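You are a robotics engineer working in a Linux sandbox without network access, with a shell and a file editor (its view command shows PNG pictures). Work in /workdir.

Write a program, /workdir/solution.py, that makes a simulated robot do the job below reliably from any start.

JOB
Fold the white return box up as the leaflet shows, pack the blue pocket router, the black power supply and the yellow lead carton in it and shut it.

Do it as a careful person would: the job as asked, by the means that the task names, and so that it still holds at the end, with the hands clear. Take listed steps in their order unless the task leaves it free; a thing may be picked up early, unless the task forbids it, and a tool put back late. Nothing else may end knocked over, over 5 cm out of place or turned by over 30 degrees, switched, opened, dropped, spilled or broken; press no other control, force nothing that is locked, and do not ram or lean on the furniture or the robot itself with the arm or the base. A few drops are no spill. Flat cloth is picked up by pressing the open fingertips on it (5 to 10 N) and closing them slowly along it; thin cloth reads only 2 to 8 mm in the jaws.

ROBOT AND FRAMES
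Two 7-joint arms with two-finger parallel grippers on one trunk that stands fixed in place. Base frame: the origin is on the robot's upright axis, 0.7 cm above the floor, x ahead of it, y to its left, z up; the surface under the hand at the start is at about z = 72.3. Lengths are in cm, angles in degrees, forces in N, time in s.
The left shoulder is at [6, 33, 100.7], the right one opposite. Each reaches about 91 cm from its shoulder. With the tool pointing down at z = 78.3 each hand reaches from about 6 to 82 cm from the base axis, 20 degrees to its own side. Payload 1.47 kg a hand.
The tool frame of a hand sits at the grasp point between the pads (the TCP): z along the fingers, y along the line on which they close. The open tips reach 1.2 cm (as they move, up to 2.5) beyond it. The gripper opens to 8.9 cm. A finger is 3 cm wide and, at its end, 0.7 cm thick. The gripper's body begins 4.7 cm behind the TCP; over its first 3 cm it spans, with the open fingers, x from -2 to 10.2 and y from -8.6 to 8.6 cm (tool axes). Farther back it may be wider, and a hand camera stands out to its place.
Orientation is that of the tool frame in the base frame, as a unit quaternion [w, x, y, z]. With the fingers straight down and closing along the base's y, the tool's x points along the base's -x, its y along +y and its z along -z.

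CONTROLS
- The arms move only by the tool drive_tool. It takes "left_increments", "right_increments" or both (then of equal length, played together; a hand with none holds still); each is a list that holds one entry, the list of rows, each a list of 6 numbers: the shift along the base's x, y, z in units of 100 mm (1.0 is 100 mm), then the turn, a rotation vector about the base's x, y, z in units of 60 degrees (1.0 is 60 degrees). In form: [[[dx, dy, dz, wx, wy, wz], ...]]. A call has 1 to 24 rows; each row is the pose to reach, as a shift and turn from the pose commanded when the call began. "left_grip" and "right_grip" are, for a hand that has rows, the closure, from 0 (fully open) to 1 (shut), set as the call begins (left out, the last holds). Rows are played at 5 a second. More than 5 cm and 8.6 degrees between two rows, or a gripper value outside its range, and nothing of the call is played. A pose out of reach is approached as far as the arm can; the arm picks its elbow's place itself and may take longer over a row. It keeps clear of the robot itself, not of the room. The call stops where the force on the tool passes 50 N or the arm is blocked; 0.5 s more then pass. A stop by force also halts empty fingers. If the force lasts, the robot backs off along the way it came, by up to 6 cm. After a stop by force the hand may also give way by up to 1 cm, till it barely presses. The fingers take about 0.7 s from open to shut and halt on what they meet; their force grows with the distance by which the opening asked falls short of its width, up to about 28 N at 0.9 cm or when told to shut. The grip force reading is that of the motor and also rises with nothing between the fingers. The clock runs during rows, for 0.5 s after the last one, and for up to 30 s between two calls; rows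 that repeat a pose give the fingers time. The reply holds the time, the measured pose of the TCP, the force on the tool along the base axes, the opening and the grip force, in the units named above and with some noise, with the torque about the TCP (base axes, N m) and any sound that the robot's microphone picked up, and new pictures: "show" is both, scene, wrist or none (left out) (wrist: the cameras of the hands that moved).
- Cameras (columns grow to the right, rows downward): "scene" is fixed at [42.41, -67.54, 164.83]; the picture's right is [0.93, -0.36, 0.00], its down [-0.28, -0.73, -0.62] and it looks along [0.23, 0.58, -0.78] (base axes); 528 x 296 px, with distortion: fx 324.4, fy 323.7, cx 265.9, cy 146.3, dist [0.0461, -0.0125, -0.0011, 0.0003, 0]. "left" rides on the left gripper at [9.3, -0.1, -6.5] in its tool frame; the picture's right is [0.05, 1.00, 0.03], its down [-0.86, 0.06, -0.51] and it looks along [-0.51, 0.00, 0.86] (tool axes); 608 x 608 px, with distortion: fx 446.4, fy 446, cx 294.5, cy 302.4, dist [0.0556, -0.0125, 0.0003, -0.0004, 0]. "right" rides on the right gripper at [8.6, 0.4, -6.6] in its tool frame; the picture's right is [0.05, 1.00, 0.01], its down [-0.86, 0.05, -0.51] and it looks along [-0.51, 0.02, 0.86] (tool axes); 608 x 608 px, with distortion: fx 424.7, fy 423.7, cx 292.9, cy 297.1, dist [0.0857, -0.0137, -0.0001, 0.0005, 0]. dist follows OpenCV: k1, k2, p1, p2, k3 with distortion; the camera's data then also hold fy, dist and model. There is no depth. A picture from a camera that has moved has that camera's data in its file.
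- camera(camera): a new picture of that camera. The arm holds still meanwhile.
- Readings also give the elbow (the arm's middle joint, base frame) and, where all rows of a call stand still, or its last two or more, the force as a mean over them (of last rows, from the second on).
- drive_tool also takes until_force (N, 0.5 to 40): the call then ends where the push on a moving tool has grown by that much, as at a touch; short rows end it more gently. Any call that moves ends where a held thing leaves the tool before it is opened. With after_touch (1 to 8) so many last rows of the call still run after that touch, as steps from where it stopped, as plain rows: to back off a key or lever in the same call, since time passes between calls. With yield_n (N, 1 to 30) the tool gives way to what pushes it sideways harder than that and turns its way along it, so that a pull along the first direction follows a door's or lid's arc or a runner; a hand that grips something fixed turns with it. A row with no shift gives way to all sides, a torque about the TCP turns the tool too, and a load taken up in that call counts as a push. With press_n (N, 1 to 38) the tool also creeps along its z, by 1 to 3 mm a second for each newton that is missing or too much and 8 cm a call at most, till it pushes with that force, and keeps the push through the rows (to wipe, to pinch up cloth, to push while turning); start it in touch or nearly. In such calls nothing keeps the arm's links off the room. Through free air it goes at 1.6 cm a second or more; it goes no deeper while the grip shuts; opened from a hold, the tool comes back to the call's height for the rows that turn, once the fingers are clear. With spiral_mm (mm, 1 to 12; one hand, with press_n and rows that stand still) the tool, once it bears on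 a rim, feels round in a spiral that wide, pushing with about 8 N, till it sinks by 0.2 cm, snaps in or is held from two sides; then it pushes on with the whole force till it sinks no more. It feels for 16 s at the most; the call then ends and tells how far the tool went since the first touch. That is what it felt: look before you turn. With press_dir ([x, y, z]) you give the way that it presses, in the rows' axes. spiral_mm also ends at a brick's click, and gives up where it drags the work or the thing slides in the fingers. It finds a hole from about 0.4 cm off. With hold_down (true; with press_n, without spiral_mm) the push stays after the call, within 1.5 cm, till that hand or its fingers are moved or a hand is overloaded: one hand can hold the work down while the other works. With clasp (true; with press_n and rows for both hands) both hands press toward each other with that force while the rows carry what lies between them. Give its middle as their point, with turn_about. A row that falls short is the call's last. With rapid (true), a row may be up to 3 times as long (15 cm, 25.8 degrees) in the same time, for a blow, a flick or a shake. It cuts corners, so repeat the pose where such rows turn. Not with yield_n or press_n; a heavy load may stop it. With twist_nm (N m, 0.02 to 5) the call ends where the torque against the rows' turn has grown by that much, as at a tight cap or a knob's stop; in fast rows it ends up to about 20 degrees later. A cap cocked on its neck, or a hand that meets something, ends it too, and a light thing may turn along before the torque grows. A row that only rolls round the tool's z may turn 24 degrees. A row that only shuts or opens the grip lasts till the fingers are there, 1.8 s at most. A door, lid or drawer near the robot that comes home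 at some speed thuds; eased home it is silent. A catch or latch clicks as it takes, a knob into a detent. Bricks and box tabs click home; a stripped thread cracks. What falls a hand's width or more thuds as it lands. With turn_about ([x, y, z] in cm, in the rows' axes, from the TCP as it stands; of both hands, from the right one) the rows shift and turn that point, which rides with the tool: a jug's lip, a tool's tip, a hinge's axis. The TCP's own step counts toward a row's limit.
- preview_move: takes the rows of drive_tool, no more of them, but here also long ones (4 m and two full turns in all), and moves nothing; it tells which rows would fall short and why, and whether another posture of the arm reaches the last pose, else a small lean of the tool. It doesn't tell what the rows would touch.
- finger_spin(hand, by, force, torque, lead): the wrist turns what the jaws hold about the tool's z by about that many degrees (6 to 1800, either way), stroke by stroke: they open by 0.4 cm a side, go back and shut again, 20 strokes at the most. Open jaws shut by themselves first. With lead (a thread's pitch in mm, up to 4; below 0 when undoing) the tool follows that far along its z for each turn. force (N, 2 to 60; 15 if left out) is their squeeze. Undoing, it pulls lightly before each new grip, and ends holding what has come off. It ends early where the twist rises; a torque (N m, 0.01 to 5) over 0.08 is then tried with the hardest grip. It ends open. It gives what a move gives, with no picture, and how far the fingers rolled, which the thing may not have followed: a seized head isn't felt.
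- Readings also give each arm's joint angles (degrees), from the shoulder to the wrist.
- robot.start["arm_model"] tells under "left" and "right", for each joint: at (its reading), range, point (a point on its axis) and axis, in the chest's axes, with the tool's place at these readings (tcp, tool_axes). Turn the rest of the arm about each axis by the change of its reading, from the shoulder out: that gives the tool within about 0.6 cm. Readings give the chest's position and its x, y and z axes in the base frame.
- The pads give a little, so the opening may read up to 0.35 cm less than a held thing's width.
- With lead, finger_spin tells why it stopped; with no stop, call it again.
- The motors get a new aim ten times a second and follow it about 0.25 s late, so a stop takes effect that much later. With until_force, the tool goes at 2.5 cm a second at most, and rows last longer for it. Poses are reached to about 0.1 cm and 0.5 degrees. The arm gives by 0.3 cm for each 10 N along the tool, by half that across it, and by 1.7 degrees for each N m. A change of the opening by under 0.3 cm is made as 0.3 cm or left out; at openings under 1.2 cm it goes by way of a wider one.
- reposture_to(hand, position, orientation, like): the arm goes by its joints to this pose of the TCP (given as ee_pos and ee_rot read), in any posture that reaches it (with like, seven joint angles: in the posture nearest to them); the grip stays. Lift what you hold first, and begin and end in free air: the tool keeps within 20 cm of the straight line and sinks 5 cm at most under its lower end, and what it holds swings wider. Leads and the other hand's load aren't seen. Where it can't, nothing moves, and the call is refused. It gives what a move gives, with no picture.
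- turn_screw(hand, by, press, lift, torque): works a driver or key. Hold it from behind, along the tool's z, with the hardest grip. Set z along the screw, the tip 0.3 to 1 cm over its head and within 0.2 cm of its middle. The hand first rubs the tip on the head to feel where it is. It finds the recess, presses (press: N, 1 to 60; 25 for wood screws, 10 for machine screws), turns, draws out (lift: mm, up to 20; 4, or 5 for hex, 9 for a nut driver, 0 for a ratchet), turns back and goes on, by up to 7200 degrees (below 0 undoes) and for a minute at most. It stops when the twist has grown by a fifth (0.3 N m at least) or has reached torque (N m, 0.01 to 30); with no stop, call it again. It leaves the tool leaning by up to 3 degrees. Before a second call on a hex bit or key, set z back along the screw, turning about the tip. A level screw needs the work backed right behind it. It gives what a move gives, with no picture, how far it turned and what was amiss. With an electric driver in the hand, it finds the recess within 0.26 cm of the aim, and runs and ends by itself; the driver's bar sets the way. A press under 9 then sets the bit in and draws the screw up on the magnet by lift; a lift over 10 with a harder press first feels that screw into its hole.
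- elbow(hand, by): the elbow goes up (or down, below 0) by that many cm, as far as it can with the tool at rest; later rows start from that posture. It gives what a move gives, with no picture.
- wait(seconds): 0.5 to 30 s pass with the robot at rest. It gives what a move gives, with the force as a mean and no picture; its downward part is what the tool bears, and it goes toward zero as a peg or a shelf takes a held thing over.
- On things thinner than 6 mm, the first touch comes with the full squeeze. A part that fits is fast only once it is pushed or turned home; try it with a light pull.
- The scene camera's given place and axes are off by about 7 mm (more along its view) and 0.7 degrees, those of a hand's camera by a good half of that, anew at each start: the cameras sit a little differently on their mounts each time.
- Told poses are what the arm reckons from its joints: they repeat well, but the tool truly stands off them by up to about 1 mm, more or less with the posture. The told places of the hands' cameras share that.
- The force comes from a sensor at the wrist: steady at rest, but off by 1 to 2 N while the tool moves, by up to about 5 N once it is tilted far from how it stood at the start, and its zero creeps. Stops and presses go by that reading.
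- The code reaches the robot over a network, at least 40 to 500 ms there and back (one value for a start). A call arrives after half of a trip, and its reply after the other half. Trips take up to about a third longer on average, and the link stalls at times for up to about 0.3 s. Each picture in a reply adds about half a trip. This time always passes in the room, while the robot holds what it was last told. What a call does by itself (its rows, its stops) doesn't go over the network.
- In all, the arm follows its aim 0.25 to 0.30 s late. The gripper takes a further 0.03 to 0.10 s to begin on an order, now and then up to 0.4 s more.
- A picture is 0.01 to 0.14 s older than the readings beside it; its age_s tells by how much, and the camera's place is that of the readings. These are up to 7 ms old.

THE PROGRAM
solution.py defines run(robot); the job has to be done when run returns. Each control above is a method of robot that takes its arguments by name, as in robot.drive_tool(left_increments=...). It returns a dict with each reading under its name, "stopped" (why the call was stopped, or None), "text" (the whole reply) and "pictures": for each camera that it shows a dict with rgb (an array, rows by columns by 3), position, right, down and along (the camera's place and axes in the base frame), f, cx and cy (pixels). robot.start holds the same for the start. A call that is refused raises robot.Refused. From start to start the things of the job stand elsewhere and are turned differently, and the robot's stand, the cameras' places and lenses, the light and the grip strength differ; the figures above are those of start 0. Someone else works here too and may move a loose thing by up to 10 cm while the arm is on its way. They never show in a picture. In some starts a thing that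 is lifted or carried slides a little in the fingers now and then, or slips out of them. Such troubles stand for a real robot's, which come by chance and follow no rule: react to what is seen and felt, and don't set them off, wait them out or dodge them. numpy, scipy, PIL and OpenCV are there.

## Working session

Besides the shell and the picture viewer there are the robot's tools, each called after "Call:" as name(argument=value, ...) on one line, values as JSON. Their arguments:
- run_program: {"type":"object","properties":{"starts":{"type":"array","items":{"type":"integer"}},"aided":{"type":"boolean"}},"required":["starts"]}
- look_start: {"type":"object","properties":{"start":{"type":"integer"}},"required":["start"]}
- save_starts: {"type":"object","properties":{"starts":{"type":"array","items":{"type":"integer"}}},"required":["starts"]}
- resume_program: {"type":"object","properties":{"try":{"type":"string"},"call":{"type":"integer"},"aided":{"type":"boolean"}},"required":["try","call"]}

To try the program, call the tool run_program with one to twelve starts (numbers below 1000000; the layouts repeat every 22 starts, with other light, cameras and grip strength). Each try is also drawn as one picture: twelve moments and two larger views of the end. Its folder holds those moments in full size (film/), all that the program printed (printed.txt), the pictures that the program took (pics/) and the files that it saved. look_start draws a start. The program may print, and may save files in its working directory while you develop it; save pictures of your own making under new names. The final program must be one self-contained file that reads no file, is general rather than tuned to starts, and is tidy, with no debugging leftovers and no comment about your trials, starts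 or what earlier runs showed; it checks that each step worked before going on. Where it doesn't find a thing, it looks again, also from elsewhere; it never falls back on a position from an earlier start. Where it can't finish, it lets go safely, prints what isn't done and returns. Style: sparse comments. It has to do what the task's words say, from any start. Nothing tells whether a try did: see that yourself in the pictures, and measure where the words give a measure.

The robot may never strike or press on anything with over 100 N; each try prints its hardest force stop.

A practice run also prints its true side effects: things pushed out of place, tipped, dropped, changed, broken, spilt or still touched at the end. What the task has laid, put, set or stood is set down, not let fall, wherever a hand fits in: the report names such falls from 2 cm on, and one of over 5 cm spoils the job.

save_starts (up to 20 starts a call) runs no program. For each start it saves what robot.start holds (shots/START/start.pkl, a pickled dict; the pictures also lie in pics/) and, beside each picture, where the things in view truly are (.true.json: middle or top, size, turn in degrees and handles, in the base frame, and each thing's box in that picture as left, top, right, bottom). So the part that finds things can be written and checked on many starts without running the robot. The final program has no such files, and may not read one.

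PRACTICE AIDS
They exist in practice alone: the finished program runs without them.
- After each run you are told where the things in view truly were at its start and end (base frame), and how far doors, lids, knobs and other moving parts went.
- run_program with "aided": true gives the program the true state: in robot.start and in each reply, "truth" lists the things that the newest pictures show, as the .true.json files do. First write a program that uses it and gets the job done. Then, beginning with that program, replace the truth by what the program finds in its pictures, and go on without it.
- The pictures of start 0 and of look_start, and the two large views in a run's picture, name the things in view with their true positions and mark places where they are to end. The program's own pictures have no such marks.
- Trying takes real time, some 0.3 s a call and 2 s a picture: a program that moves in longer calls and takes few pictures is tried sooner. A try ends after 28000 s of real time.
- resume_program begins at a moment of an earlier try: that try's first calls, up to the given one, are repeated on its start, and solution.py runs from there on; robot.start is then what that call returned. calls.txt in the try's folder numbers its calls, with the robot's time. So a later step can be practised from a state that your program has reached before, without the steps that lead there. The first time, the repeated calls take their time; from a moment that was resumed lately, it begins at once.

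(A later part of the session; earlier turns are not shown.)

```bash
cd /workdir && cat pack.py
```

```text
OVERVIEWS = (20, 28), (12, 44), (26, 44), (24, 14), (4, 24)
CLEAR = 20
TABLE_GRID = np.arange(15, 105.), np.arange(-70, 71.)


def closure(opening):
    return 1 - opening / 8.9


def tip_length(opening):
    return np.sqrt(5.5 ** 2 - (opening / 2 - .9) ** 2) - 3


class Packer(Folder):
    def __init__(self, robot):
        super().__init__(robot)
        self.things = things_to_pack()
        self.room, self.packed = None, []

    def notice(self, thing, views, around=None):
        found = [spot_thing(view, self.white[view.name], thing, self.edge, around) for view in views]
        best = max(filter(None, found), key=lambda match: match[0], default=None)
        if best:
            _, thing.at, thing.yaw, thing.size = best
        return bool(best)

    def overview(self, depth, y):
        """Both cameras look down from this far beyond the table's edge, leaning where the arms fall short."""
        for h in SIDE:
            self.rise(h, CLEAR)
        x = self.edge[0][0] + depth
        turn = down(0, 180, 28 + 1.3 * max(x - 60, 0))
        self.hands.move({h: [(vec(min(x, 60), s * y, self.box['z'] + 35), turn)] for h, s in SIDE.items()}, grip=1, rest=2)
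        return [self.view(h) for h in SIDE]

    def search(self, thing):
        if not any(self.notice(thing, self.overview(*place)) for place in OVERVIEWS):
            raise Failed(f'the {thing.name} was not found')

    def find_things(self):
        """Finds the three things, and maps how far each place on the table is from anything else that stands there."""
        views = self.survey()[2:] + self.overview(*OVERVIEWS[0]) + self.overview(*OVERVIEWS[1])
        points = grid(*TABLE_GRID, self.box['z'])
        free = np.any([wood_seen(view, self.white[view.name], points, self.edge) for view in views], 0) | (self.depth(points) < 2)
        free |= on_blank(self.box, points, 2)
        for thing in self.things:
            if not self.notice(thing, views):
                self.search(thing)
            free |= np.linalg.norm(points - thing.at, axis=-1) < 8
        free = cv2.morphologyEx(np.uint8(free), cv2.MORPH_CLOSE, np.ones((3, 3)))
        self.room = cv2.distanceTransform(free, cv2.DIST_L2, 5)

    def room_at(self, point):
        return self.room[tuple(int(np.clip(round(p - axis[0]), 0, len(axis) - 1)) for p, axis in zip(point, TABLE_GRID))]

    def hand_for(self, point):
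        return max(SIDE, key=lambda h: self.spare(h, point))

    def over_lid(self, points, margin):
        u, v, _ = self.box.from_base(points).T
        return self.box['back'] > 10 and np.any((abs(u) < 10 + margin) & (v > 15 - margin) & (v < 28 + margin))

    def camera_for(self, h, point, yaw):
        """The better of the two ways to turn the hand, for the wrist's range and for the camera's room."""
        bearing = heading(point - self.hands.arm[h].shoulder)

        def cost(azimuth):
            camera, roll = point + 10 * rot(Z, azimuth) @ X, abs(wrap(azimuth - bearing))
            return 100 * (roll > 160) + 30 * self.over_lid(camera, 4) - 3 * min(self.room_at(camera), 6) + roll / 60

        return min((yaw, yaw + 180), key=cost)

    def travel(self, h, pose, grip):
        """Takes an empty hand over the box to a pose, with the other hand out of its way."""
        other = 'left' if h == 'right' else 'right'
        height = max(self.box.height() + 4, 9)
        for hand in SIDE:
            self.rise(hand, height)
        aside = vec(46, 34 * SIDE[other], self.box['z'] + 28), down(50 * SIDE[other])
        if norm(self.hands.aim[other][0] - aside[0]) > 1:
            self.hands.move({other: [aside]})
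        above = np.maximum(pose[0], (-np.inf, -np.inf, self.box['z'] + height + TIP))
        self.hands.move({h: [self.hands.arm[h].within_reach((above, pose[1])), pose]}, grip=grip, rest=2)

    def seen_in_place(self, h, thing):
        """Looks at a thing from where the hand is, else from two other sides, else all over the table."""
        at, yaw, home = thing.at, thing.yaw, self.hands.aim[h]
        bearing = heading(at - self.hands.arm[h].shoulder)
        seen = self.notice(thing, [self.view(h)], at)
        for camera, lean in ((0, 22), (70 * SIDE[h], 12)):
            if not seen:
                turn = down(bearing + camera, bearing + 180, lean)
                self.rise(h, CLEAR)
                above = self.hands.aim[h]
                self.hands.move({h: [self.hands.arm[h].within_reach((at - 24 * turn[:, 2], turn))]}, rest=2)
                seen = self.notice(thing, [self.view(h)], at)
                self.hands.move({h: [above, home]})
        if not seen:
            self.search(thing)
        return seen and norm(thing.at - at) < 2.5 and abs(wrap(thing.yaw - yaw, 180)) < 15

    def pull_closer(self, h, thing):
        """Draws a thing that is too far off for an upright grip nearer, under the leaning fingertips."""
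        arm = self.hands.arm[h]
        bearing = heading(thing.at - arm.shoulder)
        away = rot(Z, bearing) @ X
        for lean in range(16, 56, 2):
            turn = down(bearing, bearing + 180, lean)
            if arm.spare_reach((thing.at + 6 * Z - turn @ BACK_EDGE, turn)) > 3:
                break
        self.travel(h, arm.within_reach((thing.at - 22 * turn[:, 2], turn)), 1)
        if not self.seen_in_place(h, thing):
            return
        position = thing.at - turn @ BACK_EDGE - .8 * away
        self.hands.move({h: [(position + 4.2 * Z, turn)]}, rest=1)
        if self.hands.move({h: [(position + 1.3 * Z, turn)]}, step=.2, until_force=2):
            position, pull = self.hands.pose(h)[0], (3.5 - 1.15 * self.spare(h, thing.at)) * away
            self.hands.move({h: [self.hands.pressing(h, (position - share * pull, turn), -6 * Z - drag * away)
                                 for share, drag in ((0, 0), (.1, 2), (1, 2))]}, step=.4, rest=1)
            thing.at = thing.at - pull
        self.rise(h, 7)

    def squeeze(self, h, width):
        """Shuts the jaws step by step until something halts them."""
        for opening in np.arange(width + .5, width - 1.5, -.35):
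            self.hands.move({h: [self.hands.aim[h]]}, grip=closure(opening), rest=2)
            if self.hands.opening(h) > opening + .15 and self.hands.last[h + '_gripper_force'] > 12:
                return self.hands.opening(h) < width + 1
        return False

    def pick(self, h, thing):
        camera, width = split_turn(self.hands.aim[h][1])[0], thing.size[1]
        turn = down(camera + wrap(thing.yaw - camera, 180))
        grasp = thing.at + (.6 + CARD * self.in_box(thing.at) + tip_length(width)) * Z
        self.hands.move({h: [(grasp + 6 * Z, turn)]}, grip=closure(width + 2.2 - self.in_box(thing.at)), step=3, rest=1)
        if not self.hands.move({h: [(grasp, turn)]}, step=.4, until_force=4) and self.squeeze(h, width):
            return True
        self.hands.move({h: [self.hands.aim[h]]}, grip=closure(self.hands.opening(h) + 1), rest=2)
        return False

    def gripping(self, h):
        return self.hands.opening(h) > 1.5 and self.hands.last[h + '_gripper_force'] > 5

    def set_down(self, h, height):
        """Lowers a gripped thing until it touches, at about this height of the hand, and lets go of it."""
        position, turn = self.hands.aim[h]
        for z, step, force in ((height + .8, .5, 3), (height - .5, .12, 2)):
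            if not self.gripping(h) or z < position[2] and self.hands.move({h: [(vec(*position[:2], z), turn)]}, step=step, until_force=force):
                break
        self.hands.move({h: [self.hands.aim[h]]}, grip=closure(self.hands.opening(h) + 1), rest=3)
        self.rise(h, 11, 1.5)

    def carry(self, h, thing, a, b):
        """Takes a gripped thing from over one place to over another, as low as the box allows."""
        path = [a] + self.hands.between(h, a, b, self.hands.rows_needed(h, a, b, 2.5))
        path = [(position + self.box.passing_height(position) * Z, turn) for position, turn in path]
        try:
            self.hands.move({h: [self.hands.arm[h].within_reach(pose) for pose in path]}, step=2.5, rest=1)
        finally:
            position, turn = self.hands.pose(h)
            thing.at, thing.yaw = vec(*position[:2], self.box['z']), split_turn(turn)[0]
        if not self.gripping(h):
            raise Failed(f'the {thing.name} slipped out')

    def put(self, h, thing, place, camera):
        """Sets a gripped thing down at a place. Where there is no room for it, it goes back."""
        start = self.hands.aim[h]
        end = place + (start[0][2] - self.box['z'] - CARD * self.in_box(start[0])) * Z, down(camera)
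        self.carry(h, thing, start, end)
        if self.hands.move({h: [(end[0] + 1.3 * Z, end[1])]}, step=.5, until_force=3) and self.gripping(h):
            self.carry(h, thing, end, start)
            end = start
        self.set_down(h, end[0][2])
        self.hands.move({h: [self.hands.aim[h]]}, grip=0, rest=3)

    def bring(self, thing, lies_well, destination):
        """Moves a thing until it is seen to lie well."""
        for _ in range(12):
            h = self.hand_for(thing.at)
            if self.spare(h, thing.at) < .8:
                self.pull_closer(h, thing)
                continue
            self.travel(h, self.hands.arm[h].within_reach((thing.at + 13 * Z, down(self.camera_for(h, thing.at, thing.yaw)))), 0)
            seen = self.seen_in_place(h, thing)
            if seen and not lies_well(thing) and self.pick(h, thing):
                self.put(h, thing, *destination(h, thing))
                seen = self.seen_in_place(h, thing)
            if seen and lies_well(thing):
                return
        raise Failed(f'the {thing.name} could not be brought to its place')

    def in_the_way(self, points, goal, margin=0):
        def covers(box, v, half):
            return np.any(np.all(abs(box.from_base(points)[:, :2] - (0, v)) - margin < half, 1))

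        return (covers(goal, 7.7, (21, 27.7)) or covers(goal, 7, (6, 32))
                or any(covers(box, 7, (16, 26.5)) for box in self.drag_path(goal)[1:]))

    def parking_place(self, h, thing, goal):
        shape = thing.outline() - thing.at
        places = grid(np.arange(28, 76., 1.5), SIDE[h] * np.arange(10, 53., 1.5), self.box['z']).reshape(-1, 3)
        for place in sorted(places, key=lambda p: norm(p - thing.at)):
            if (self.depth(place) > 7 and self.room_at(place) > 9 and 4 < self.spare(h, place) < 42
                    and all(norm(place - other.at) > 11 for other in self.things if other is not thing)
                    and not self.in_the_way(place + shape, goal, 2.5)):
                return place, self.camera_for(h, place, thing.yaw)
        raise Failed(f'there is no room to put the {thing.name} aside')

    def clear_table(self, goal, far_ones=False):
        def lies_well(thing):
            return not self.in_the_way(thing.outline(), goal) and not (far_ones and self.spare(self.hand_for(thing.at), thing.at) < 1.5)

        for thing in sorted(self.things, key=lambda thing: -abs(thing.at[1])):
            if not lies_well(thing):
                self.bring(thing, lies_well, lambda h, thing: self.parking_place(h, thing, goal))

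    def lay_out(self):
        goal = self.working_place()
        self.clear_table(goal)
        self.look()
        for _ in tries(6, lambda: self.box.apart(goal) < .9, 'the flat box does not slide into reach'):
            self.drag(goal)
            self.look()
        self.clear_table(self.box, True)
        self.look()

    def in_box(self, point):
        return bool(self.locked) and within(PANELS['base'][3], self.box.from_base(point))

    def lies_inside(self, thing):
        """Whether it is clear of the wings, the flap and the places of the things that are still to come."""
        u, v, _ = points = self.box.from_base(thing.outline()).T
        for other in self.things:
            half = other.size[::1 if other.across else -1] / 2 - .3
            if other is not thing and other.name not in self.packed and np.all(abs(points[:2].T - other.slot) < half, 1).any():
                return False
        return np.all(abs(u) < 9.1) and np.all(abs(v - .6) < 7.4)

    def slot(self, h, thing):
        return self.box.to_base((*thing.slot, CARD)), heading(self.box.frame()[1] @ (X if thing.across else -Y))

    def pack(self):
        for thing in self.things:
            for _ in tries(3, lambda: thing.name in self.packed, f'the {thing.name} does not lie in the box'):
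                self.bring(thing, self.lies_inside, self.slot)
                for h in SIDE:
                    self.rise(h, CLEAR)
                self.look()
                if self.lies_inside(thing):
                    self.packed.append(thing.name)

    def let_go(self):
        """Sets down what is gripped and draws both hands back, the one that holds the box last."""
        order, self.held = sorted(SIDE, key=lambda h: bool(self.held) and self.held[0] == h), None
        for h in order:
            if self.gripping(h):
                self.set_down(h, self.box['z'] + 2.8)
            position, turn = self.hands.aim[h]
            if position[2] < self.box['z'] + 26:
                self.hands.move({h: [self.hands.arm[h].within_reach((position - 7 * turn[:, 2], turn))]}, step=1.5)
            self.rise(h, CLEAR)

    def carry_out(self, step):
        """Tries a step a few times, letting go and looking again after each mishap."""
        for attempt in range(5):
            try:
                if attempt:
                    self.let_go()
                    if attempt == 4:
                        break
                    if self.room is not None:
                        self.look()
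                step()
                return True
            except (Failed, self.hands.robot.Refused) as trouble:
                print('Trouble:', trouble)
        return False


def run(robot):
    job = Packer(robot)
    steps = [('find the box and the three things', job.find_things), ('lay the box out', job.lay_out),
             ('fold the sides', job.fold_sides), ('fold the ears', job.fold_ears), ('fold the front wall', job.fold_front),
             ('raise the back wall', job.raise_back), ('fold the wings', job.fold_wings), ('fold the flap', job.fold_flap),
             ('stand the box on its bottom', job.rock_forward), ('pack the things', job.pack), ('shut the lid', job.shut_lid),
             ('leave the box wholly on the table', job.slide_onto_table), ('draw the hands back', job.let_go)]
    while steps and job.carry_out(steps[0][1]):
        del steps[0]
    if steps:
        print('Not done:', ', '.join(what for what, _ in steps))
```

```bash
cd /workdir && sed -n 1,330p job.py
```

```text
Way = namedtuple('Way', 'point turn contact force', defaults=(END, None))
CAMERA_EDGE, BACK_EDGE = END + 1.5 * X, END - 1.5 * X
CARD = .3
TABLE_HEIGHT = 73
PLACE = {'x': 2, 'y': 2, 'yaw': 5}
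TRAY = dict.fromkeys(['front', 'top', 'inner', ('side', 1), ('side', -1), ('front ear', 1), ('front ear', -1)], 90)
SPRUNG_BACK = [{'front': a, 'top': b, 'inner': c} for a in range(0, 73, 8)
               for b, c in ((8, 4), (20, 8), (34, 10), (45, 15), (50, 26), (50, 42), (45, 63))]
ROCKED_OR_NOT = [{'base': a * rocked, 'back': a * (1 - rocked), 'lid': 2 - 2 * rocked} for rocked in (0, 1) for a in range(14, 50, 2)]


def tries(most, done, complaint):
    """Counts attempts until something is done."""
    attempt = 0
    while not done():
        if attempt == most:
            raise Failed(complaint)
        yield attempt
        attempt += 1


def arc(hinge, out, angle, radius, turn, contact, inward=0, onward=0):
    """A finger on the underside of a panel that stands at this angle, pushing toward its hinge and round it."""
    c, s = cs(angle)
    along, normal = c * out + s * Z, c * Z - s * out
    return Way(hinge + radius * along - CARD / 2 * normal, turn, contact, onward * normal - inward * along)


def on_inner_wall(front, angle, radius, turn, contact, inward=0, onward=0):
    (c, s), (c2, s2) = cs(front), cs(front + min(90, .75 * angle))
    hinge = PANELS['front'][1] + 4.7 * vec(0, -c, s) + .7 * vec(0, -c2, s2)
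    return arc(hinge, -Y, front + angle, radius, turn, contact, inward, onward)


def corner_angle(a, b, opposite):
    return np.degrees(np.arccos((a * a + b * b - opposite * opposite) / (2 * a * b)))


def angles(name, low, high, step=5):
    return [{name: angle} for angle in range(low, high + 1, step)]


def on_lid(back, angle, radius, turn, onward=0):
    (c, s), (c2, s2) = cs(back), cs(back + angle)
    normal = vec(0, -s2, c2)
    hinge = PANELS['back'][1] + 4.7 * vec(0, c, s) - (abs(normal @ turn) @ (1.5, .47, 0)) * normal
    return arc(hinge, Y, back + angle, radius, turn, END, 0, onward)


class Bench:
    """Looks and moves in the box's frame. The fore hand works at the front wall, the rear hand at the lid."""

    def __init__(self, robot):
        self.hands = Hands(robot)
        self.mounts = {h: np.zeros(6) for h in SIDE}
        self.box = Box(z=TABLE_HEIGHT)
        self.edge = self.fore = self.rear = self.held = None
        self.white, self.locked, self.guesses = {}, {}, []

    def view(self, h, picture=None):
        return View(h, picture or self.hands.picture(h), self.mounts[h], self.hands.pose(h), self.hands.opening(h))

    def pose(self, h, way):
        axes = self.box.frame()[1]
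        flip = np.diag([1, SIDE[self.rear], 1])
        turn = axes @ way.turn @ flip
        pose = self.box.to_base(way.point) - turn @ flip @ way.contact, turn
        if way.force is not None:
            return self.hands.pressing(h, pose, axes @ way.force)
        return self.hands.arm[h].within_reach(pose) if way.point[2] > 6.5 else pose

    def at(self, h, contact=END):
        position, turn = self.hands.pose(h)
        return self.box.from_base(position + turn @ (contact * (1, SIDE[self.rear], 1)))

    def felt(self, h):
        return self.hands.force(h) @ self.box.frame()[1]

    def go(self, h, *ways, **options):
        """Moves one hand; the other, if it holds the box, braces against the push."""
        goals = {h: [self.pose(h, way) for way in ways]}
        if self.held and self.held[0] != h:
            other, hold = self.held
            pushes = [0 if way.force is None else np.clip(.6 * way.force, -8.5, 8.5) * (1, 1, 0) for way in ways]
            goals[other] = [self.pose(other, hold._replace(force=hold.force - push)) for push in pushes]
        return self.hands.move(goals, **options)

    def go_both(self, fore, rear, **options):
        return self.hands.move({h: [self.pose(h, way) for way in ways] for h, ways in ((self.fore, fore), (self.rear, rear))},
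                               **options)

    def rise(self, h, height, step=2.5):
        position, turn = self.hands.aim[h]
        short = self.box['z'] + height - (position + turn @ END)[2]
        if short > 0:
            self.hands.move({h: [self.hands.arm[h].within_reach((position + share * short * Z, turn)) for share in (.5, 1)]}, step=step)

    def outward(self, h, lean=0):
        azimuth = 90 if h == self.rear else -90
        return down(azimuth, azimuth, lean)

    def hold(self, h, u, v, force=32, lean=25, start=9):
        """Pins the box to the table with a fingertip, and sees that it still lies where it did."""
        way = Way(vec(u, v, CARD), self.outward(h, lean), CAMERA_EDGE)
        self.go(h, way._replace(point=(u, v, start)), step=3, rest=1)
        if start > 2 and self.go(h, way._replace(point=(u, v, 1.2)), step=.5, until_force=5):
            raise Failed('the holding hand met something on its way down')
        self.go(h, way._replace(point=(u, v, 1.2)), rest=1)
        self.hands.tare(h)
        self.held = h, way._replace(force=-force * Z)
        self.go(h, way, self.held[1], step=.4, rest=2)
        self.look()
        if self.felt(h)[2] < force / 3 or norm(self.held[1].point - way.point) > 1.5:
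            raise Failed('the holding hand missed the box')

    def release(self, height=9):
        if self.held:
            (h, way), self.held = self.held, None
            self.go(h, way._replace(force=None), step=.5)
            self.rise(h, height, 1.5)

    def measure(self, box, views):
        guesses = self.guesses or [{}]
        starts = [box] + [likeliest(box, views, guesses)] * bool(self.guesses)
        box = likeliest(box, views, [likeliest(fit_box(start, views, PLACE, (2., 1.2, .6))[0], views, guesses) for start in starts])
        creases = {name: 12 for name in PANELS if box[name] and name not in self.locked}
        return fit_box(box, views, {**PLACE, **creases}, (.8, .5, .35, .25))

    def look(self):
        """Measures the box anew, starting from the likeliest of the guesses at its crease angles."""
        over_ears = self.box['side', -1] > 45 and not self.locked
        spots = {self.fore: (0, -12, 17 + self.box['base'] / 5),
                 self.rear: (0, 13 if over_ears else 27, 17 if self.box['back'] + self.box['base'] < 10 else 22)}
        free = [h for h in SIDE if not (self.held and self.held[0] == h)]
        for h in free:
            self.rise(h, spots[h][2] - 6)
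        self.hands.move({h: [self.pose(h, Way(spots[h], self.outward(h)))] for h in free}, grip=1, rest=2)
        for h in free:
            self.hands.settle(h)
        views = [self.view(h) for h in SIDE]
        old = self.box
        box, share = self.measure(old, views)
        if share < .6:
            moved, its_share = self.measure(search_near(old, [view for view in views if view.name in free]), views)
            if its_share > share + .15:
                box, share = moved, its_share
        self.share = share
        if share < .35:
            raise Failed('the box does not look as it should')
        self.box, self.guesses = box, []
        if self.held:
            h, way = self.held
            self.held = h, way._replace(point=box.from_base(old.to_base(way.point)), turn=box.frame()[1].T @ old.frame()[1] @ way.turn)
        return views


class Folder(Bench):
    def survey(self):
        """Finds the blank and the table's edge, and trues the cameras up on the blank."""
        hands = self.hands
        views = [self.view(h, hands.last['pictures'].get(h)) for h in SIDE]
        for h, s in SIDE.items():
            hands.elbow_up(h, (vec(55, 38 * s, 113), down(90 * s, -90 * s, 12)))
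        hands.move({h: [hands.aim[h]] for h in SIDE}, grip=1, rest=3)
        views += [self.view(h) for h in SIDE]
        loose = {'x': 3, 'y': 3, 'z': 1, 'yaw': 5}
        box = fit_box(search_blank(views, TABLE_HEIGHT), views, loose, calibrate=True)[0]
        middle = np.minimum(box.to_base(8 * Y), (56, 99, 99))
        for ahead, aside, height, camera in ((0, 18, 20, 90), (6, 14, 22, 10)):
            hands.move({h: [(middle + vec(ahead, aside * s, height), down(camera * s))] for h, s in SIDE.items()}, rest=2)
            views += [self.view(h) for h in SIDE]
        self.box, share = fit_box(box, views, loose, calibrate=True)
        if share < .5:
            raise Failed('the flat box was not found')
        self.rear, self.fore = ('left', 'right') if cs(self.box['yaw'])[1] > 0 else ('right', 'left')
        self.edge = find_table_edge(views, self.box)
        hands.move({h: [(middle + vec(0, 20 * s, 20), down(90 * s))] for h, s in SIDE.items()})
        self.feel_height()
        self.box = fit_box(self.box, views, PLACE, (.6, .4, .25), calibrate=True)[0]
        self.edge = find_table_edge(views, self.box)
        self.white = {h: np.median(np.concatenate([card_colour(view, self.box) for view in views if view.name == h]), 0)
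                      for h in SIDE}
        box = self.box
        self.look()
        if self.box.apart(box) > 1:
            raise Failed('the box was moved while it was measured')
        return views

    def depth(self, point):
        return (point - self.edge[0]) @ self.edge[1]

    def spare(self, h, point):
        return self.hands.arm[h].spare_reach((point + END, down(0)))

    def feel_height(self):
        h = self.fore
        point = max((self.box.to_base((u, v, CARD)) for u in (-6, 0) for v in (-6, 0, 6)),
                    key=lambda p: min(self.spare(h, p), self.depth(p)))
        turn = down(90 * SIDE[h])
        self.hands.move({h: [(point + END + z * Z, turn) for z in (8, 1.8)]}, rest=2)
        if not self.hands.move({h: [(point + END - 1.8 * Z, turn)]}, step=.15, until_force=3):
            raise Failed('the flat box was not felt')
        touch = self.hands.pose(h)[0]
        self.hands.move({h: [(touch + .6 * Z, turn)]}, rest=2)
        self.hands.tare(h)
        self.hands.move({h: [(touch, turn), self.hands.pressing(h, (touch, turn), -7 * Z)]}, step=.3, rest=2)
        self.box['z'] = self.hands.pose(h)[0][2] - TIP - CARD + .02
        self.rise(h, 8)

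    def working_place(self):
        """Square to the table's edge and within reach, the near flaps either over the edge or well clear of it."""
        def placed(depth, aside):
            x, y, z = corner + depth * inward + (-aside * side - depth * inward[1]) * np.cross(Z, inward)
            return Box(x=x, y=y, z=z, yaw=heading(inward) + 90 * side)

        def spare(box):
            return min(1.2, self.spare(self.fore, box.to_base((16, 0, 0))), self.spare(self.rear, box.to_base((14.5, 12, 0))))

        (corner, inward), side = self.edge, SIDE[self.rear]
        now = self.depth(self.box.to_base(0 * Z))
        depths = [min(now + .5, 20)] if now > 16 and corner[0] < 33 else np.arange(11, 4.9, -.5)
        return max((placed(depth, aside) for depth in depths for aside in range(9, 3, -1)), key=spare)

    def drag_path(self, goal, steps=8):
        middle, end = self.box.to_base(7 * Y), goal.to_base(7 * Y)
        path = []
        for t in np.linspace(0, 1, steps + 1):
            yaw = self.box['yaw'] + t * wrap(goal['yaw'] - self.box['yaw'])
            x, y, _ = middle + t * (end - middle) - 7 * rot(Z, yaw) @ X
            path.append(self.box.changed({'x': x, 'y': y, 'yaw': yaw}))
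        return path

    def drag(self, goal):
        """Slides the flat blank under two fingertips."""
        path = self.drag_path(goal)
        tracks = {}
        for h, vs in ((self.fore, range(-15, 1, 3)), (self.rear, range(29, 16, -3))):
            def merit(spot):
                points = [box.to_base(spot) for box in path]
                return min(4, *[min(self.spare(h, p), self.depth(p) - 1) for p in points]) + .03 * abs(spot[1] - 7) - .01 * abs(spot[0])
            spot = max(((u, v, CARD) for u in (-6, -3, 0, 3, 6) for v in vs), key=merit)
            turn = down(90 * SIDE[h], 90 * SIDE[h], 5)
            tracks[h] = [(box.to_base(spot) - turn @ CAMERA_EDGE, turn) for box in path]
        self.hands.move({h: [(track[0][0] + z * Z, track[0][1]) for z in (8, 1)] for h, track in tracks.items()})
        self.hands.move({h: [self.hands.pressing(h, track[0], -8 * Z)] for h, track in tracks.items()}, step=.4, rest=1)
        self.hands.move({h: [self.hands.pressing(h, b, 2.8 * (b[0] - a[0]) / (norm(b[0] - a[0]) + .01) - 8 * Z)
                             for a, b in zip(track, track[1:])] for h, track in tracks.items()}, step=.8, rest=2)
        self.hands.move({h: [(self.hands.pose(h)[0] + 2 * Z, track[-1][1])] for h, track in tracks.items()}, step=1)
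        self.box = goal

    def catch_edge(self, h, edge, out, turn, contact):
        """Sets a fingertip on the table beside a cut edge and slides it against that edge. Tells where it is."""
        def way(point, force=None):
            return Way(point, turn, contact, force)

        self.go(h, way(edge + .8 * out + 8 * Z), way(edge + .8 * out + Z), rest=2)
        self.hands.tare(h)
        for z in (-.2, -.4, -.6):
            self.go(h, way(edge + .8 * out + z * Z), step=.4, rest=2)
            if self.felt(h)[2] > 3 or self.at(h, contact)[2] < -.25:
                break
        on_table = self.felt(h)[2] > 3
        edge = edge + .1 * out + self.at(h, contact)[2] * Z
        for _ in range(4):
            glide, push = self.pose(h, way(edge, (-2 * Z - out) * on_table)), self.pose(h, way(edge, -2 * Z * on_table - 6 * out))
            push[0][2] = min(glide[0][2], push[0][2])
            self.hands.move({h: [glide, push]}, step=.3, rest=2)
            edge = edge + out * ((self.at(h, contact) - edge) @ out)
            if self.felt(h) @ out > .55 * self.felt(h)[2] + 2:
                break
        self.go(h, way(edge, -6 * out - 7 * Z * on_table), step=.3, rest=2)
        return edge + out * ((self.at(h, contact) - edge) @ out)

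    def prise(self, h, hinge, out, length, turn, contact, top=45, inward=19, onward=6):
        """Lifts a flat panel by friction on its cut edge, until it stays a little off the table."""
        edge = hinge * (1, 1, 0) + length * out
        hinge = hinge + self.catch_edge(h, edge, out, turn, contact) - edge
        self.go(h, *[arc(hinge, out, a, length, turn, contact, min(inward, 9 + .7 * a), onward * min(1, a / 17))
                     for a in (0, 2, 4, 6, 9, 12, 15, *range(20, top + 1, 5))], rest=2)
        self.go(h, arc(hinge, out, top - 15, length, turn, contact, 8), arc(hinge + 1.5 * out, out, top - 18, length, turn, contact), step=.5)

    def fold(self, h, name, hinge, length, turn, contact, top, push, dwell):
        """Folds a side, wing or flap far enough over for it to spring back to where it belongs."""
        out, flat = PANELS[name][2], self.box[name] < 15
        if flat and self.depth(self.box.to_base(hinge + length * out)) < -1.2:
            start, ramp, height, shoulder = -2, 22, .5, 0
        else:
            start, ramp, height, shoulder = np.clip(self.box[name] - 2, 85 / length, 80), 0, 1.3, .5 * bool(contact[1])
            if flat:
                self.prise(h, hinge, out, length, rot(np.cross(out, Z), 1) @ down(split_turn(turn)[0]), contact)

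        def on_edge(a, gap=0, inward=0, onward=0):
            early = np.interp(a, (35, 85), (1, 0))
            return arc(hinge + (gap + early * shoulder) * out, out, a, length, rot(np.cross(Z, out), early * ramp) @ turn,
                       contact - (.6 + early * (height - .6)) * Z, inward, onward)

        entry = on_edge(start, 1.4)
        if self.at(h)[2] > 5:
            self.go(h, entry._replace(point=entry.point * (1, 1, 0) + 9 * Z))
        self.go(h, entry, step=2, rest=2)
        self.go(h, *[on_edge(a, 0, 8 - .07 * a, min(4, .2 * (a - start))) for a in (start, *np.arange(start + 5, 88, 10), 90)],
                step=1, rest=2)
        over = [arc(hinge, out, a, length - .75, turn, contact, 0, 3) for a in np.arange(100, top, 10)]
        self.go(h, *over, arc(hinge, out, top, length - .8, turn, contact, 0, push), rest=2)
        self.hands.wait(dwell)
        self.go(h, *[arc(hinge, out, a, length - .5, turn, contact) for a in np.arange(top - 15, 85, -15)],
                arc(hinge, out, 80, length + .3, turn, contact), arc(hinge, out, 85, length + 4, turn, contact))

    def fold_sides(self):
        for s in (1, -1):
            name = 'side', s
            for attempt in tries(5, lambda: self.box[name] > 81, 'a side does not stay up'):
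                self.hold(self.rear, -3 * s, 3)
                self.guesses = angles(name, 0, 110)
                self.fold(self.fore, name, PANELS[name][1], 4.7, down(-90), END + .47 * s * Y, 150 + 3 * attempt, 8 + 2 * attempt, 30)
                self.release()
                self.box.update({name: 86, ('front ear', s): -11, ('back ear', s): -11})
                self.look()

    def fold_ear(self, end, s):
        name = end + ' ear', s
        _, hinge, out, _ = PANELS[name]
        h = self.fore if end == 'front' else self.rear

        def way(a, z=.9, gap=0):
            c, sine = cs(a)
            along, normal = c * out - s * sine * X, s * c * X + sine * out
            turn = down(heading(out) + np.clip(wrap(heading(normal) - heading(out)), -48, 48))
            reach = max(abs(normal @ turn) @ (1.5, .47, 0), abs(normal @ turn) @ (.85, 1.25, 0))
            return Way(vec(10.15 * s, hinge[1], z) + 4 * along + (reach + CARD / 2 + gap) * normal, turn)
```

```bash
cd /workdir && sed -n 330,608p job.py; cat dev.py
```

```text
            return Way(vec(10.15 * s, hinge[1], z) + 4 * along + (reach + CARD / 2 + gap) * normal, turn)

        for attempt in tries(4, lambda: self.box[name] > 70, 'an ear does not stay in'):
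            start = max(self.box[name] - 10, 0)
            self.guesses = angles(name, -15, 125)
            self.go(h, way(start, 9, 2.3), way(start, 5.5, 2.3))
            self.go(h, way(start, .9, 2.3), step=1.2)
            self.go(h, *[way(a) for a in (*np.arange(start, 155, 12), 158 + 3 * attempt)], step=1.5, rest=2 + 15 * attempt)
            self.go(h, way(135), way(115), way(95), way(75), way(65), way(65, 9))
            self.box[name] = 84
            self.look()

    def fold_ears(self):
        for end, h, v in (('front', self.rear, 5.5), ('back', self.fore, -5)):
            if min(self.box[end + ' ear', s] for s in (1, -1)) <= 70:
                self.hold(h, 0, v, 25)
                for s in (1, -1):
                    self.fold_ear(end, s)
                self.release()
                self.look()

    def raise_rolled_front(self):
        h, leaning, contact = self.fore, down(-90, -90, 30), BACK_EDGE - Z
        ways = [arc(PANELS['front'][1], -Y, a, 4.85, leaning, contact, 0, 2) for a in range(42, 91, 6)]
        self.go(h, *[Way(ways[0].point + (0, -1.5, z), leaning, contact) for z in (7, 0)], step=2)
        self.go(h, *ways, Way((0, -8.3, 4.9), leaning, BACK_EDGE, 2 * Y), Way((0, -7.8, 5.7), leaning, BACK_EDGE, 2 * Y),
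                Way((0, -7.9, 5.55), leaning, END, vec(0, 3, -5)), Way((0, -7.8, 5.3), down(-90, -90, 10), END, vec(0, 2, -14)), step=.5)

    def raise_front(self):
        """Pushes on the inner wall close to its crease, so that the wall's top folds before the inner wall does."""
        h, turn = self.fore, down(-90)
        front, bend = self.box['front'], self.box['top'] + self.box['inner']
        if bend > 78:
            return self.raise_rolled_front()
        gap = min(on_inner_wall(front, bend, 4.55, turn, END).point[2] - .05, 1)
        lift = [on_inner_wall(front + a, bend + b, 4.55, down(-90, -90, lean), BACK_EDGE - max(gap, height) * Z, inward, min(2, a / 4))
                for a, b, lean, height, inward in ((0, 0, 0, 0, 5), (1, 2, 4, 0, 5), (3, 4, 12, 0, 4), (7, 9, 26, .5, 3), (14, 15, 33, .9, 2),
                                                   (22, 15, 33, 1.6, 1), (30, 14, 33, 2.4, 1), (40, 12, 33, 3.2, 1)) if front + a < 45]
        swing = [on_inner_wall(a, bend + 6, 1.15, down(-90, -90, .8 * (86 - a)), BACK_EDGE, 0, 2) for a in range(50, 87, 6)]
        first = (lift + swing)[0]
        self.go(h, *[Way(first.point + (0, -1, z), first.turn, first.contact) for z in (7, 1, 0)], step=2, rest=2)
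        if lift:
            self.go(h, *lift, step=.4, rest=2)
        peek(self,'lifted')
        self.go(h, *swing, step=.6, rest=2)
        self.go(h, *[on_inner_wall(np.interp(a, (50, 90), (89, 84)), a, 1.15, turn, BACK_EDGE, 0, min(11, .35 * (a - bend)))
                     for a in np.linspace(bend + 10, 90, 18)], step=.3, rest=2)

    def press_top(self):
        """A wall that leans in wedges between the sides and keeps the ears up, so the finger draws it back as it presses."""
        h, turn = self.fore, down(-90)
        for _ in tries(4, lambda: self.at(h)[2] < 5.15 and self.felt(h)[2] > 18, 'the top of the front wall does not go down'):
            _, v, z = self.at(h)
            self.go(h, Way((0, v, z), turn, END, vec(0, -5, -12)), Way((0, v, 5), turn, END, vec(0, -3, -24)), step=.3, rest=3)
            peek(self,'pressed')

    def roll_inner_wall(self):
        h, turn = self.fore, down(-90, 90, 1)
        bend = 85 + .85 * self.box['inner']
        self.go(h, on_inner_wall(90, bend, 0, turn, CAMERA_EDGE),
                *[on_inner_wall(90, max(a, bend), radius, turn, CAMERA_EDGE, 0, 4) for a, radius in
                  ((0, 2), (105, 2.6), (120, 3.4), (135, 3.6), (145, 3.8), (153, 4.2))], step=.5)

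    def tuck_inner_wall(self):
        """Its tabs scrape over the floor of the box, so the finger lifts as it pushes, until it gets no farther."""
        h, turn = self.fore, down(-90, 90, 1)
        for push in (18, 20, 22):
            self.go(h, Way((0, -5.4, .9), turn, CAMERA_EDGE), Way((0, -5.4, .36), turn, CAMERA_EDGE, -4 * Y), step=.2, rest=2)
            for z in (.36, .42, .5, .58, .66, .75, .85, .95, 1.05, 1.15):
                v = self.at(h, CAMERA_EDGE)[1]
                way = Way((0, v - .1, z), turn, CAMERA_EDGE)
                self.go(h, way._replace(force=push * vec(0, -1, .35) if v > -6.9 else -17 * Y), step=.2, rest=2)
                peek(self)
                if v < -7.15 or -6.9 > self.at(h, CAMERA_EDGE)[1] > v - .06:
                    self.go(h, way._replace(force=vec(0, -14, -6)), way, step=.15)
                    return

    def press_wall(self, u=0):
        """Presses the front wall's tabs down. Tells whether the wall stood firm."""
        h, turn = self.fore, down(-90)
        self.go(h, Way((u, -7.8, 8), turn), Way((u, -7.8, 5.8), turn), step=2, rest=1)
        peek(self,'tucked')
        self.hands.tare(h)
        self.go(h, Way((u, -7.8, 5.05), turn, END, vec(0, 6 * bool(self.held), -26)), step=.3, rest=3)
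        firm = self.felt(h)[2] > 14
        self.go(h, Way((u, -7.8, 6), turn), step=.6)
        return firm

    def click_tabs(self):
        for u in (0, 5.6, -5.6):
            if self.locked or not self.press_wall(u):
                return
            self.box, self.guesses = self.box.changed(TRAY), []
            if self.hands.heard.count('click') > 1:
                self.locked = TRAY

    def fold_front(self):
        """Raises the front wall, rolls its top and inner wall over the ears and clicks the tabs home."""
        h, turn = self.fore, down(-90)
        for attempt in tries(7, lambda: self.locked, 'the front wall does not click home'):
            self.hold(self.rear, 0, 6.5, 29, 25)
            if 2 * self.box['front'] + self.box['top'] + self.box['inner'] < 5.5:
                self.guesses, self.hands.heard = angles('top', 0, 30, 3), ''
                self.prise(h, PANELS['top'][1], -Y, 5.22, turn, BACK_EDGE, min(40 + 5 * attempt, 55), 13, 4)
            else:
                self.guesses = [TRAY] + SPRUNG_BACK
                if self.box['front'] < 80:
                    self.raise_front()
                    peek(self,'raised')
                    self.press_top()
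                    self.roll_inner_wall()
                else:
                    self.go(h, Way((0, -3.5, 9), turn), Way((0, -3.5, 1.2), turn), step=2)
                self.tuck_inner_wall()
                self.go(h, *[Way(p, turn) for p in ((0, -3, 2), (0, -1, 6), (0, -1, 9))], step=1.5)
                self.click_tabs()
            self.release()
            self.look()

    def lid_slope(self):
        return self.box['back'] + .76 * self.box['lid']

    def loosen_back(self, top):
        """Tips the tray up while the back wall is pinned, so that this crease gives before the lid's does."""
        def way(a, gap=0, push=0):
            return arc(PANELS['back'][1], -Y, a + 8, 16.6 + gap, down(-90, -90, 20), BACK_EDGE, push)

        self.hold(self.rear, 0, 10.8, 30, 28)
        self.guesses = angles('back', 0, 30, 2)
        self.go(self.fore, way(20, 4), way(0, 1), step=2)
        self.go(self.fore, way(0, 0, 9), step=.4, rest=1)
        self.go(self.fore, *[way(a, 0, 9) for a in range(4, top + 1, 4)], rest=4)
        peek(self,'tipped',self.rear)
        self.go(self.fore, *[way(a, 0, 7) for a in range(top, 19, -4)], way(20, .5), way(20, 3))
        self.release()
        self.look()

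    def lift_lid(self, radius):
        """Gets the rear hand under the sloping lid's far edge and pushes it upright."""
        h, hinge, start = self.rear, PANELS['back'][1], self.lid_slope()
        turn, contact = down(90, 90, 33), BACK_EDGE - np.interp(start, (7, 12), (1, 2)) * Z
        self.go(h, Way((0, 36, 24), turn))
        if start < 55:
            self.go(h, *[arc(hinge, Y, start, radius + gap, turn, contact) for gap in (6, 2)])
            self.go(h, arc(hinge, Y, start, radius + .1, turn, contact, 2), step=.5)
            self.go(h, *[arc(hinge, Y, a, radius, turn, BACK_EDGE - min(a / 6, 2) * Z, 2, 1) for a in np.arange(start, 58, 5)], rest=2)
        else:
            self.go(h, on_lid(40, 8, 15, turn))
        self.go(h, *[on_lid(a, 8, 13, turn, 1) for a in range(54, 91, 6)], rest=2)

    def raise_back(self):
        for attempt in tries(3, lambda: self.lid_slope() > 7, 'the lid does not come off the table'):
            self.loosen_back(56 + 4 * attempt)
        for attempt in range(3):
            self.hold(self.fore, 0, -3, 15, 15)
            self.guesses = [{'back': a, 'lid': b} for a in range(6, 50, 3) for b in (2, 10, 20, 30)]
            self.lift_lid(20 + 3.8 * cs(self.box['flap'])[0])
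            peek(self,'upright')
            self.hands.wait(1 + 9 * attempt)
            self.go(self.rear, *[on_lid(a, 0, radius, down(90, 90, 33)) for a, radius in
                                 ((95, 14), (87, 14), (79, 14), (71, 14), (65, 22), (50, 23), (35, 24), (30, 27))])
            self.release()
            self.box.update({'back': 33, 'lid': 4})
            self.look()
            if self.lid_slope() > 18:
                return
        raise Failed('the back wall does not stay up')

    @contextmanager
    def lid_pinned(self, u, v):
        """Rocks the box back onto its lid, so that the wings and the flap can be folded on the table."""
        turn = self.outward(self.fore, 20)
        self.go_both([Way((u, 8, 17), turn, CAMERA_EDGE), Way((u, v, 14), turn, CAMERA_EDGE)], [Way((0, 34, 22), down(90))] * 2)
        self.go(self.fore, Way((u, v, 1.2), turn, CAMERA_EDGE), step=1)
        self.box.update({'base': self.box['base'] + self.box['back'] - 2, 'back': 0, 'lid': 0})
        try:
            self.hold(self.fore, u, v, lean=20, start=1.2)
            yield
            self.go(self.rear, Way((0, 35, 24), down(90)))
            self.release(2)
            self.go(self.fore, Way((u, v - 1, 8), turn, CAMERA_EDGE), Way((u, 12, 18), turn, CAMERA_EDGE), step=1.5)
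        finally:
            self.guesses = ROCKED_OR_NOT
        self.look()

    def rock_forward(self):
        h, turn = self.fore, down(-90)
        for _ in tries(3, lambda: self.box['base'] < 5, 'the box does not stand on its bottom'):
            self.guesses = ROCKED_OR_NOT
            self.go(h, *[arc(PANELS['back'][1], -Y, a + 17.5, 16.7, turn, END) for a in np.linspace(self.box['base'] + 10, 1.5, 20)], rest=4)
            self.box.update({'base': 0, 'back': self.box['base'] + 2})
            self.look()
        if not self.press_wall():
            raise Failed('the front wall is not firm')
        self.look()

    def fold_wings(self):
        for s in (1, -1):
            name = 'wing', s
            if self.box[name] > 88:
                continue
            with self.lid_pinned(-3 * s, 18):
                for attempt in tries(5, lambda: self.box[name] > 88, 'a wing does not stay up'):
                    self.guesses = angles(name, 0, 120)
                    self.fold(self.rear, name, PANELS[name][1] + 22 * Y, 3.9, down(90), END - .47 * s * Y, 171, 4, .5 + 5 * attempt)
                    self.box[name] = 92
                    self.look()

    def fold_flap(self):
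        """The flap is folded less than square: its spring against the front wall keeps the lid shut."""
        top = 122
        with self.lid_pinned(0, 17):
            for _ in tries(5, lambda: self.box['flap'] > 57, 'the flap does not stay up'):
                top += 1.3 * (66 - self.box['flap']) * (self.box['flap'] > 35)
                self.guesses = angles('flap', 0, 100)
                self.fold(self.rear, 'flap', PANELS['flap'][1], 3.8, down(90, 90, 1), BACK_EDGE, min(top, 170), 4, .5)
                self.look()

    def lead_flap_in(self):
        """The fore hand holds the front wall down and rocks upright on it, which bends the flap in behind the wall."""
        def guard(lean):
            c, s = cs(.35 * lean)
            return Way(vec(0, -8.3, 5), down(-90, -90, lean), END - .2 * X, 20 * vec(0, s, -c))

        def resting_on_guard(lean, height):
            """The lid's and the flap's angle when the flap's edge lies this high on the guarding finger."""
            way = guard(lean)
            _, v, z = way.point + way.turn @ (BACK_EDGE - height * Z - way.contact) - (0, 8.05, 4.95)
            span = np.hypot(v, z)
            return heading((z, -v)) - corner_angle(15.3, span, 3.8), 180 - corner_angle(15.3, 3.8, span)

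        h, turn = self.rear, down(90, 90, 33)
        loose = guard(40)._replace(force=None)
        self.go(self.fore, loose._replace(point=(0, -9, 10)), loose._replace(point=(0, -8.4, 5.6)), step=2, rest=2)
        self.hands.tare(self.fore)
        self.go(self.fore, loose, guard(40), step=.4, rest=2)
        if self.felt(self.fore)[2] < 7:
            raise Failed('the holding hand missed the front wall')
        self.lift_lid(20.05)
        self.go(h, *[on_lid(90, a, 13 - .04 * a, turn, 1) for a in range(16, 53, 6)], rest=2)
        self.hands.tare(h)
        height = min(np.arange(1.5, 3.3, .1), key=lambda z: abs(resting_on_guard(40, z)[1] - self.box['flap']))
        steps = [(resting_on_guard(lean, height)[0], lean) for lean in (40, 32, 24, 15, 6)]
        for a, lean in ((60, 40), *steps, (72, 6), (77, 6), (81, 6)):
            self.go_both([guard(lean)], [on_lid(90, a, 10.5, turn, 2)], step=1, rest=2)
            peek(self)
            if norm(self.felt(h)) > 18:
                self.go(h, *[on_lid(90, a, 10.5, turn) for a in (60, 45, 30, 15)], Way((0, 24, 22), turn))
                raise Failed('the lid jams')
        self.go(self.fore, *[Way(p, guard(6).turn) for p in ((0, -8.5, 5.4), (0, -11, 5.6), (0, -17, 10))], step=1)

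    def shut_lid(self):
        h, turn = self.rear, down(90, 90, 33)
        for _ in tries(3, lambda: self.box['back'] + self.box['lid'] > 177, 'the lid does not stay shut'):
            self.guesses = ([{'back': a, 'lid': b} for a in range(25, 90, 5) for b in range(0, a, 5)]
                            + [{'back': 89, 'lid': b} for b in range(70, 97, 2)])
            if self.box['back'] + self.box['lid'] < 167:
                self.lead_flap_in()
            else:
                self.go_both([Way((0, -20, 17), down(-90))] * 2, [Way((0, 0, 16), turn), on_lid(90, 75, 10.5, turn)])
            for a, push in ((86, 2), (90, 3), (92, 6)):
                self.go(h, on_lid(90, a, 10.5, turn, push), step=.4, rest=2)
            self.hands.wait(20)
            self.go(h, Way((0, -2, 10), turn), Way((0, 6, 16), turn), step=1)
            self.hands.wait(5)
            self.box.update({'back': 88, 'lid': 94, ('back ear', 1): 90, ('back ear', -1): 90})
            self.look()

    def overhang(self):
        return -self.depth(self.box.to_base(PANELS['base'][3])).min()

    def slide_onto_table(self):
        for _ in tries(3, lambda: self.overhang() < 0, "the box hangs over the table's edge"):
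            shift = self.overhang() + 2
            self.go(self.fore, Way((-13.5, 0, 9), down(-90)))
            self.go(self.fore, *[Way((u, 0, z), down(-90)) for u, z in ((-13.5, 2), (shift - 11.65, 2), (shift - 13.5, 2))], step=.5)
            self.box['x'], self.box['y'], _ = self.box.to_base(shift * X)
            self.look()
        self.shut_lid()
import pickle, sys, traceback, base64, zlib
np.set_printoptions(precision=2,suppress=True,linewidth=200)
_LOG={}; _S=dict(n=0,T={},looks=[],job=None)
def log(*a,f='log.txt'):
    if f not in _LOG: _LOG[f]=open(f,'w')
    print(*a,file=_LOG[f],flush=True)
import builtins
def print(*a,**k):
    if 'file' in k: return builtins.print(*a,**k)
    log('PRINT',_S['n'],*[str(x)[:150] for x in a]); _S['tr']=_S.get('tr',0)+1
    if _S['tr']>=MAXTR: raise SystemError('enough')
MAXTR=3
def tr(r): return {t['name'].replace('white return box ',''):t for t in r.get('truth',[])}
TN={'front':'front wall','top':'wall top','inner':'inner wall','back':'back wall','lid':'lid','flap':'lid flap'}
def tname(job,n):
    if isinstance(n,str): return TN.get(n)
    return ('right ' if n[1]*SIDE[job.rear]>0 else 'left ')+{'wing':'lid wing'}.get(n[0],n[0])
def short(n): return n if isinstance(n,str) else n[0].replace('front ','f').replace('back ','b')+'+-'[n[1]<0]
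class Spy:
    def __init__(s,robot): s.r=robot; s.start=robot.start; s.Refused=robot.Refused
    def __getattr__(s,k):
        def call(**a):
            r=getattr(s.r,k)(**a); _S['n']+=1; job=_S['job']
            if k=='camera': _S['T'].update(tr(r)); return r
            fr=[f for f in traceback.extract_stack() if f.name not in ('call','move','go','go_both','wait','traced')][-1]
            t=f"{_S['n']} {fr.name}:{fr.lineno}"
            if job is not None and job.rear:
                old=job.hands.last; job.hands.last=r
                for h,c in ((job.fore,'F'),(job.rear,'B')):
                    if h+'_increments' in a:
                        t+=f" {c}{job.at(h)}{np.round(job.felt(h),1)}"
                        if h+'_grip' in a or r[h+'_gripper_width']>.2: t+=f" g{a.get(h+'_grip',-1):.2f} w{r[h+'_gripper_width']} {r[h+'_gripper_force']}"
                job.hands.last=old
            ex={q:str(v)[:100] for q,v in r.items() if v is not None and q!='t' and not q.startswith(('left_','right_','chest','text','truth','pictures','left joints','right joints','stops so far','stopped '))}
            log(t,ex or '',f='calls.log')
            if ex and 'as was asked' not in str(ex): log('  !',t,ex)
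            return r
        return call
def state(job):
    return base64.b64encode(zlib.compress(pickle.dumps(dict(n=_S['n'],box=dict(job.box),held=job.held and (job.held[0],tuple(job.held[1])),aim=job.hands.aim,zero=job.hands.zero,
        things=[{k:v for k,v in vars(t).items() if k in('at','yaw','size')} for t in job.things],model=_S['model'],**{k:getattr(job,k) for k in ('mounts','edge','fore','rear','white','room','locked','packed')})))).decode()
def report(job,tag):
    T=_S['T']; b=job.box; t=f"{_S['n']} {tag} t{job.hands.last['t']:.0f} q{getattr(job,'share',0):.2f} ({b['x']:.1f},{b['y']:.1f},{b['yaw']:.1f})"
    if 'back wall' in T:
        t+=f" err{-b.from_base(np.array(T['back wall']['pivot']))+(0,8.15,.15)}"
        for n in ('front wall',):
            if n in T: t+=f"{-b.from_base(np.array(T[n]['pivot']))[0]:.2f}"
    old=_S.setdefault('old',{}); n0=len(t)
    for n in PANELS:
        tv=T.get(tname(job,n),{}).get('now'); v=(round(b[n]),None if tv is None else round(tv)); o=old.get(n,(0,0))
        if abs(v[0]-o[0])>2 or (v[1] is not None and abs(v[1]-(o[1] or 0))>2): t+=f" {short(n)} {v[0]}"+('' if tv is None else f'/{v[1]}'); old[n]=v
    log(t,f='calls.log')
    if len(t)>n0 or tag!='hold' or job.share<.6: log(t)
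def peek(job,tag='',cam=None):
    _S['T']={}; job.hands.picture(cam or job.fore); T=_S['T']; old=_S.setdefault('pk',{}); t=f"{_S['n']} {tag} "+' '.join(f"{job.at(h)[1:]}{np.round(job.felt(h),1)[1:]}" for h in (job.fore,job.rear) if not (job.held and job.held[0]==h))
    for n in PANELS:
        v=T.get(tname(job,n),{}).get('now')
        if v is not None and abs(v-old.get(n,job.box[n]))>1.5: old[n]=v; t+=f" {short(n)} {v:.0f}"
    log(t,f='log.txt' if tag else 'calls.log')
def trace(cls,name,after):
    f=getattr(cls,name)
    def traced(self,*a,**k):
        if name in('look',): _S['T']={}; before=dict(self.box)
        r=f(self,*a,**k); after(self,r,*a,**k)
        if name=='look':
            _S['looks'].append(dict(n=_S['n'],before=before,args=(a,k),after=dict(self.box),T=_S['T'],state=state(self),poses={h:(self.hands.pose(h),self.hands.opening(h)) for h in SIDE}))
            pickle.dump(_S['looks'],open('looks.pkl','wb'))
        return r
    setattr(cls,name,traced)
def after_notice(job,r,thing,views,around=None,**k):
    t=_S['T'].get(thing.name); s=f"  {_S['n']} {thing.name[:5]} {r}"
    if r: s+=f" {thing.at[:2]} {thing.yaw:.0f} {thing.size}"
    if t and r: s+=f" err{(thing.at-t['centre'])[:2]} {wrap(thing.yaw-t['yaw']-90*(t['size'][1]>t['size'][0]),180):.0f}"
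    elif t: s+=f" true {t['centre']}"
    if t:
        for v in views[-2:]: _S.setdefault('N',[]).append(dict(n=v.n,h=v.name,pose=v.pose,opening=v.opening,mount=v.mount.copy(),white=job.white[v.name],edge=job.edge,thing=thing.name[:5].strip(),c=np.array(t['centre'][:2]),yaw=t['yaw']+90*(t['size'][1]>t['size'][0]),close=around is not None))
        pickle.dump(_S['N'],open('notices.pkl','wb'))
    log(s,f='log.txt' if not r or len(views)!=2 else 'calls.log')
trace(Bench,'look',lambda job,r,*a,**k:report(job,[f.name for f in traceback.extract_stack() if f.name not in('traced','<lambda>')][-1]))
trace(Folder,'survey',lambda job,r:(log('edge',job.edge[0],round(heading(job.edge[1]),1))))
trace(Bench,'view',lambda job,r,h,*a:vars(r).update(n=_S['n'],pose=job.hands.pose(h),opening=job.hands.opening(h)))
trace(Packer,'notice',after_notice)
trace(Packer,'__init__',lambda job,r,robot:_S.update(job=job,model=robot.start['arm_model']))
def restore(robot,blob):
    blob=min(blob,key=lambda b:norm(np.array(b[0])-np.r_[robot.start['left_ee_pos'],robot.start['right_ee_pos']]))[1]
    d=pickle.loads(zlib.decompress(base64.b64decode(blob))); robot.start['arm_model']=d.pop('model'); robot.start.setdefault('chest position',[0,0,100.7])
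    robot.start={**robot.start,**robot.r.wait(seconds=.5)}
    job=Packer(robot); _S['n']=d.pop('n')+1; job.box=Box(d.pop('box')); h=d.pop('held'); job.held=h and (h[0],Way(*h[1])); job.hands.aim=d.pop('aim'); job.hands.zero=d.pop('zero')
    for t,v in zip(job.things,d.pop('things')): vars(t).update(v)
    vars(job).update(d)
    if not job.held: job.hands.aim={h:job.hands.pose(h) for h in SIDE}
    return job
_run=run
def run(robot):
    try:
        if 'BLOB' in globals(): resumed(restore(Spy(robot),BLOB))
        else: _run(Spy(robot))
    except Exception: log(traceback.format_exc()[-500:] if "enough" not in traceback.format_exc()[-30:] else "ABORT")
```

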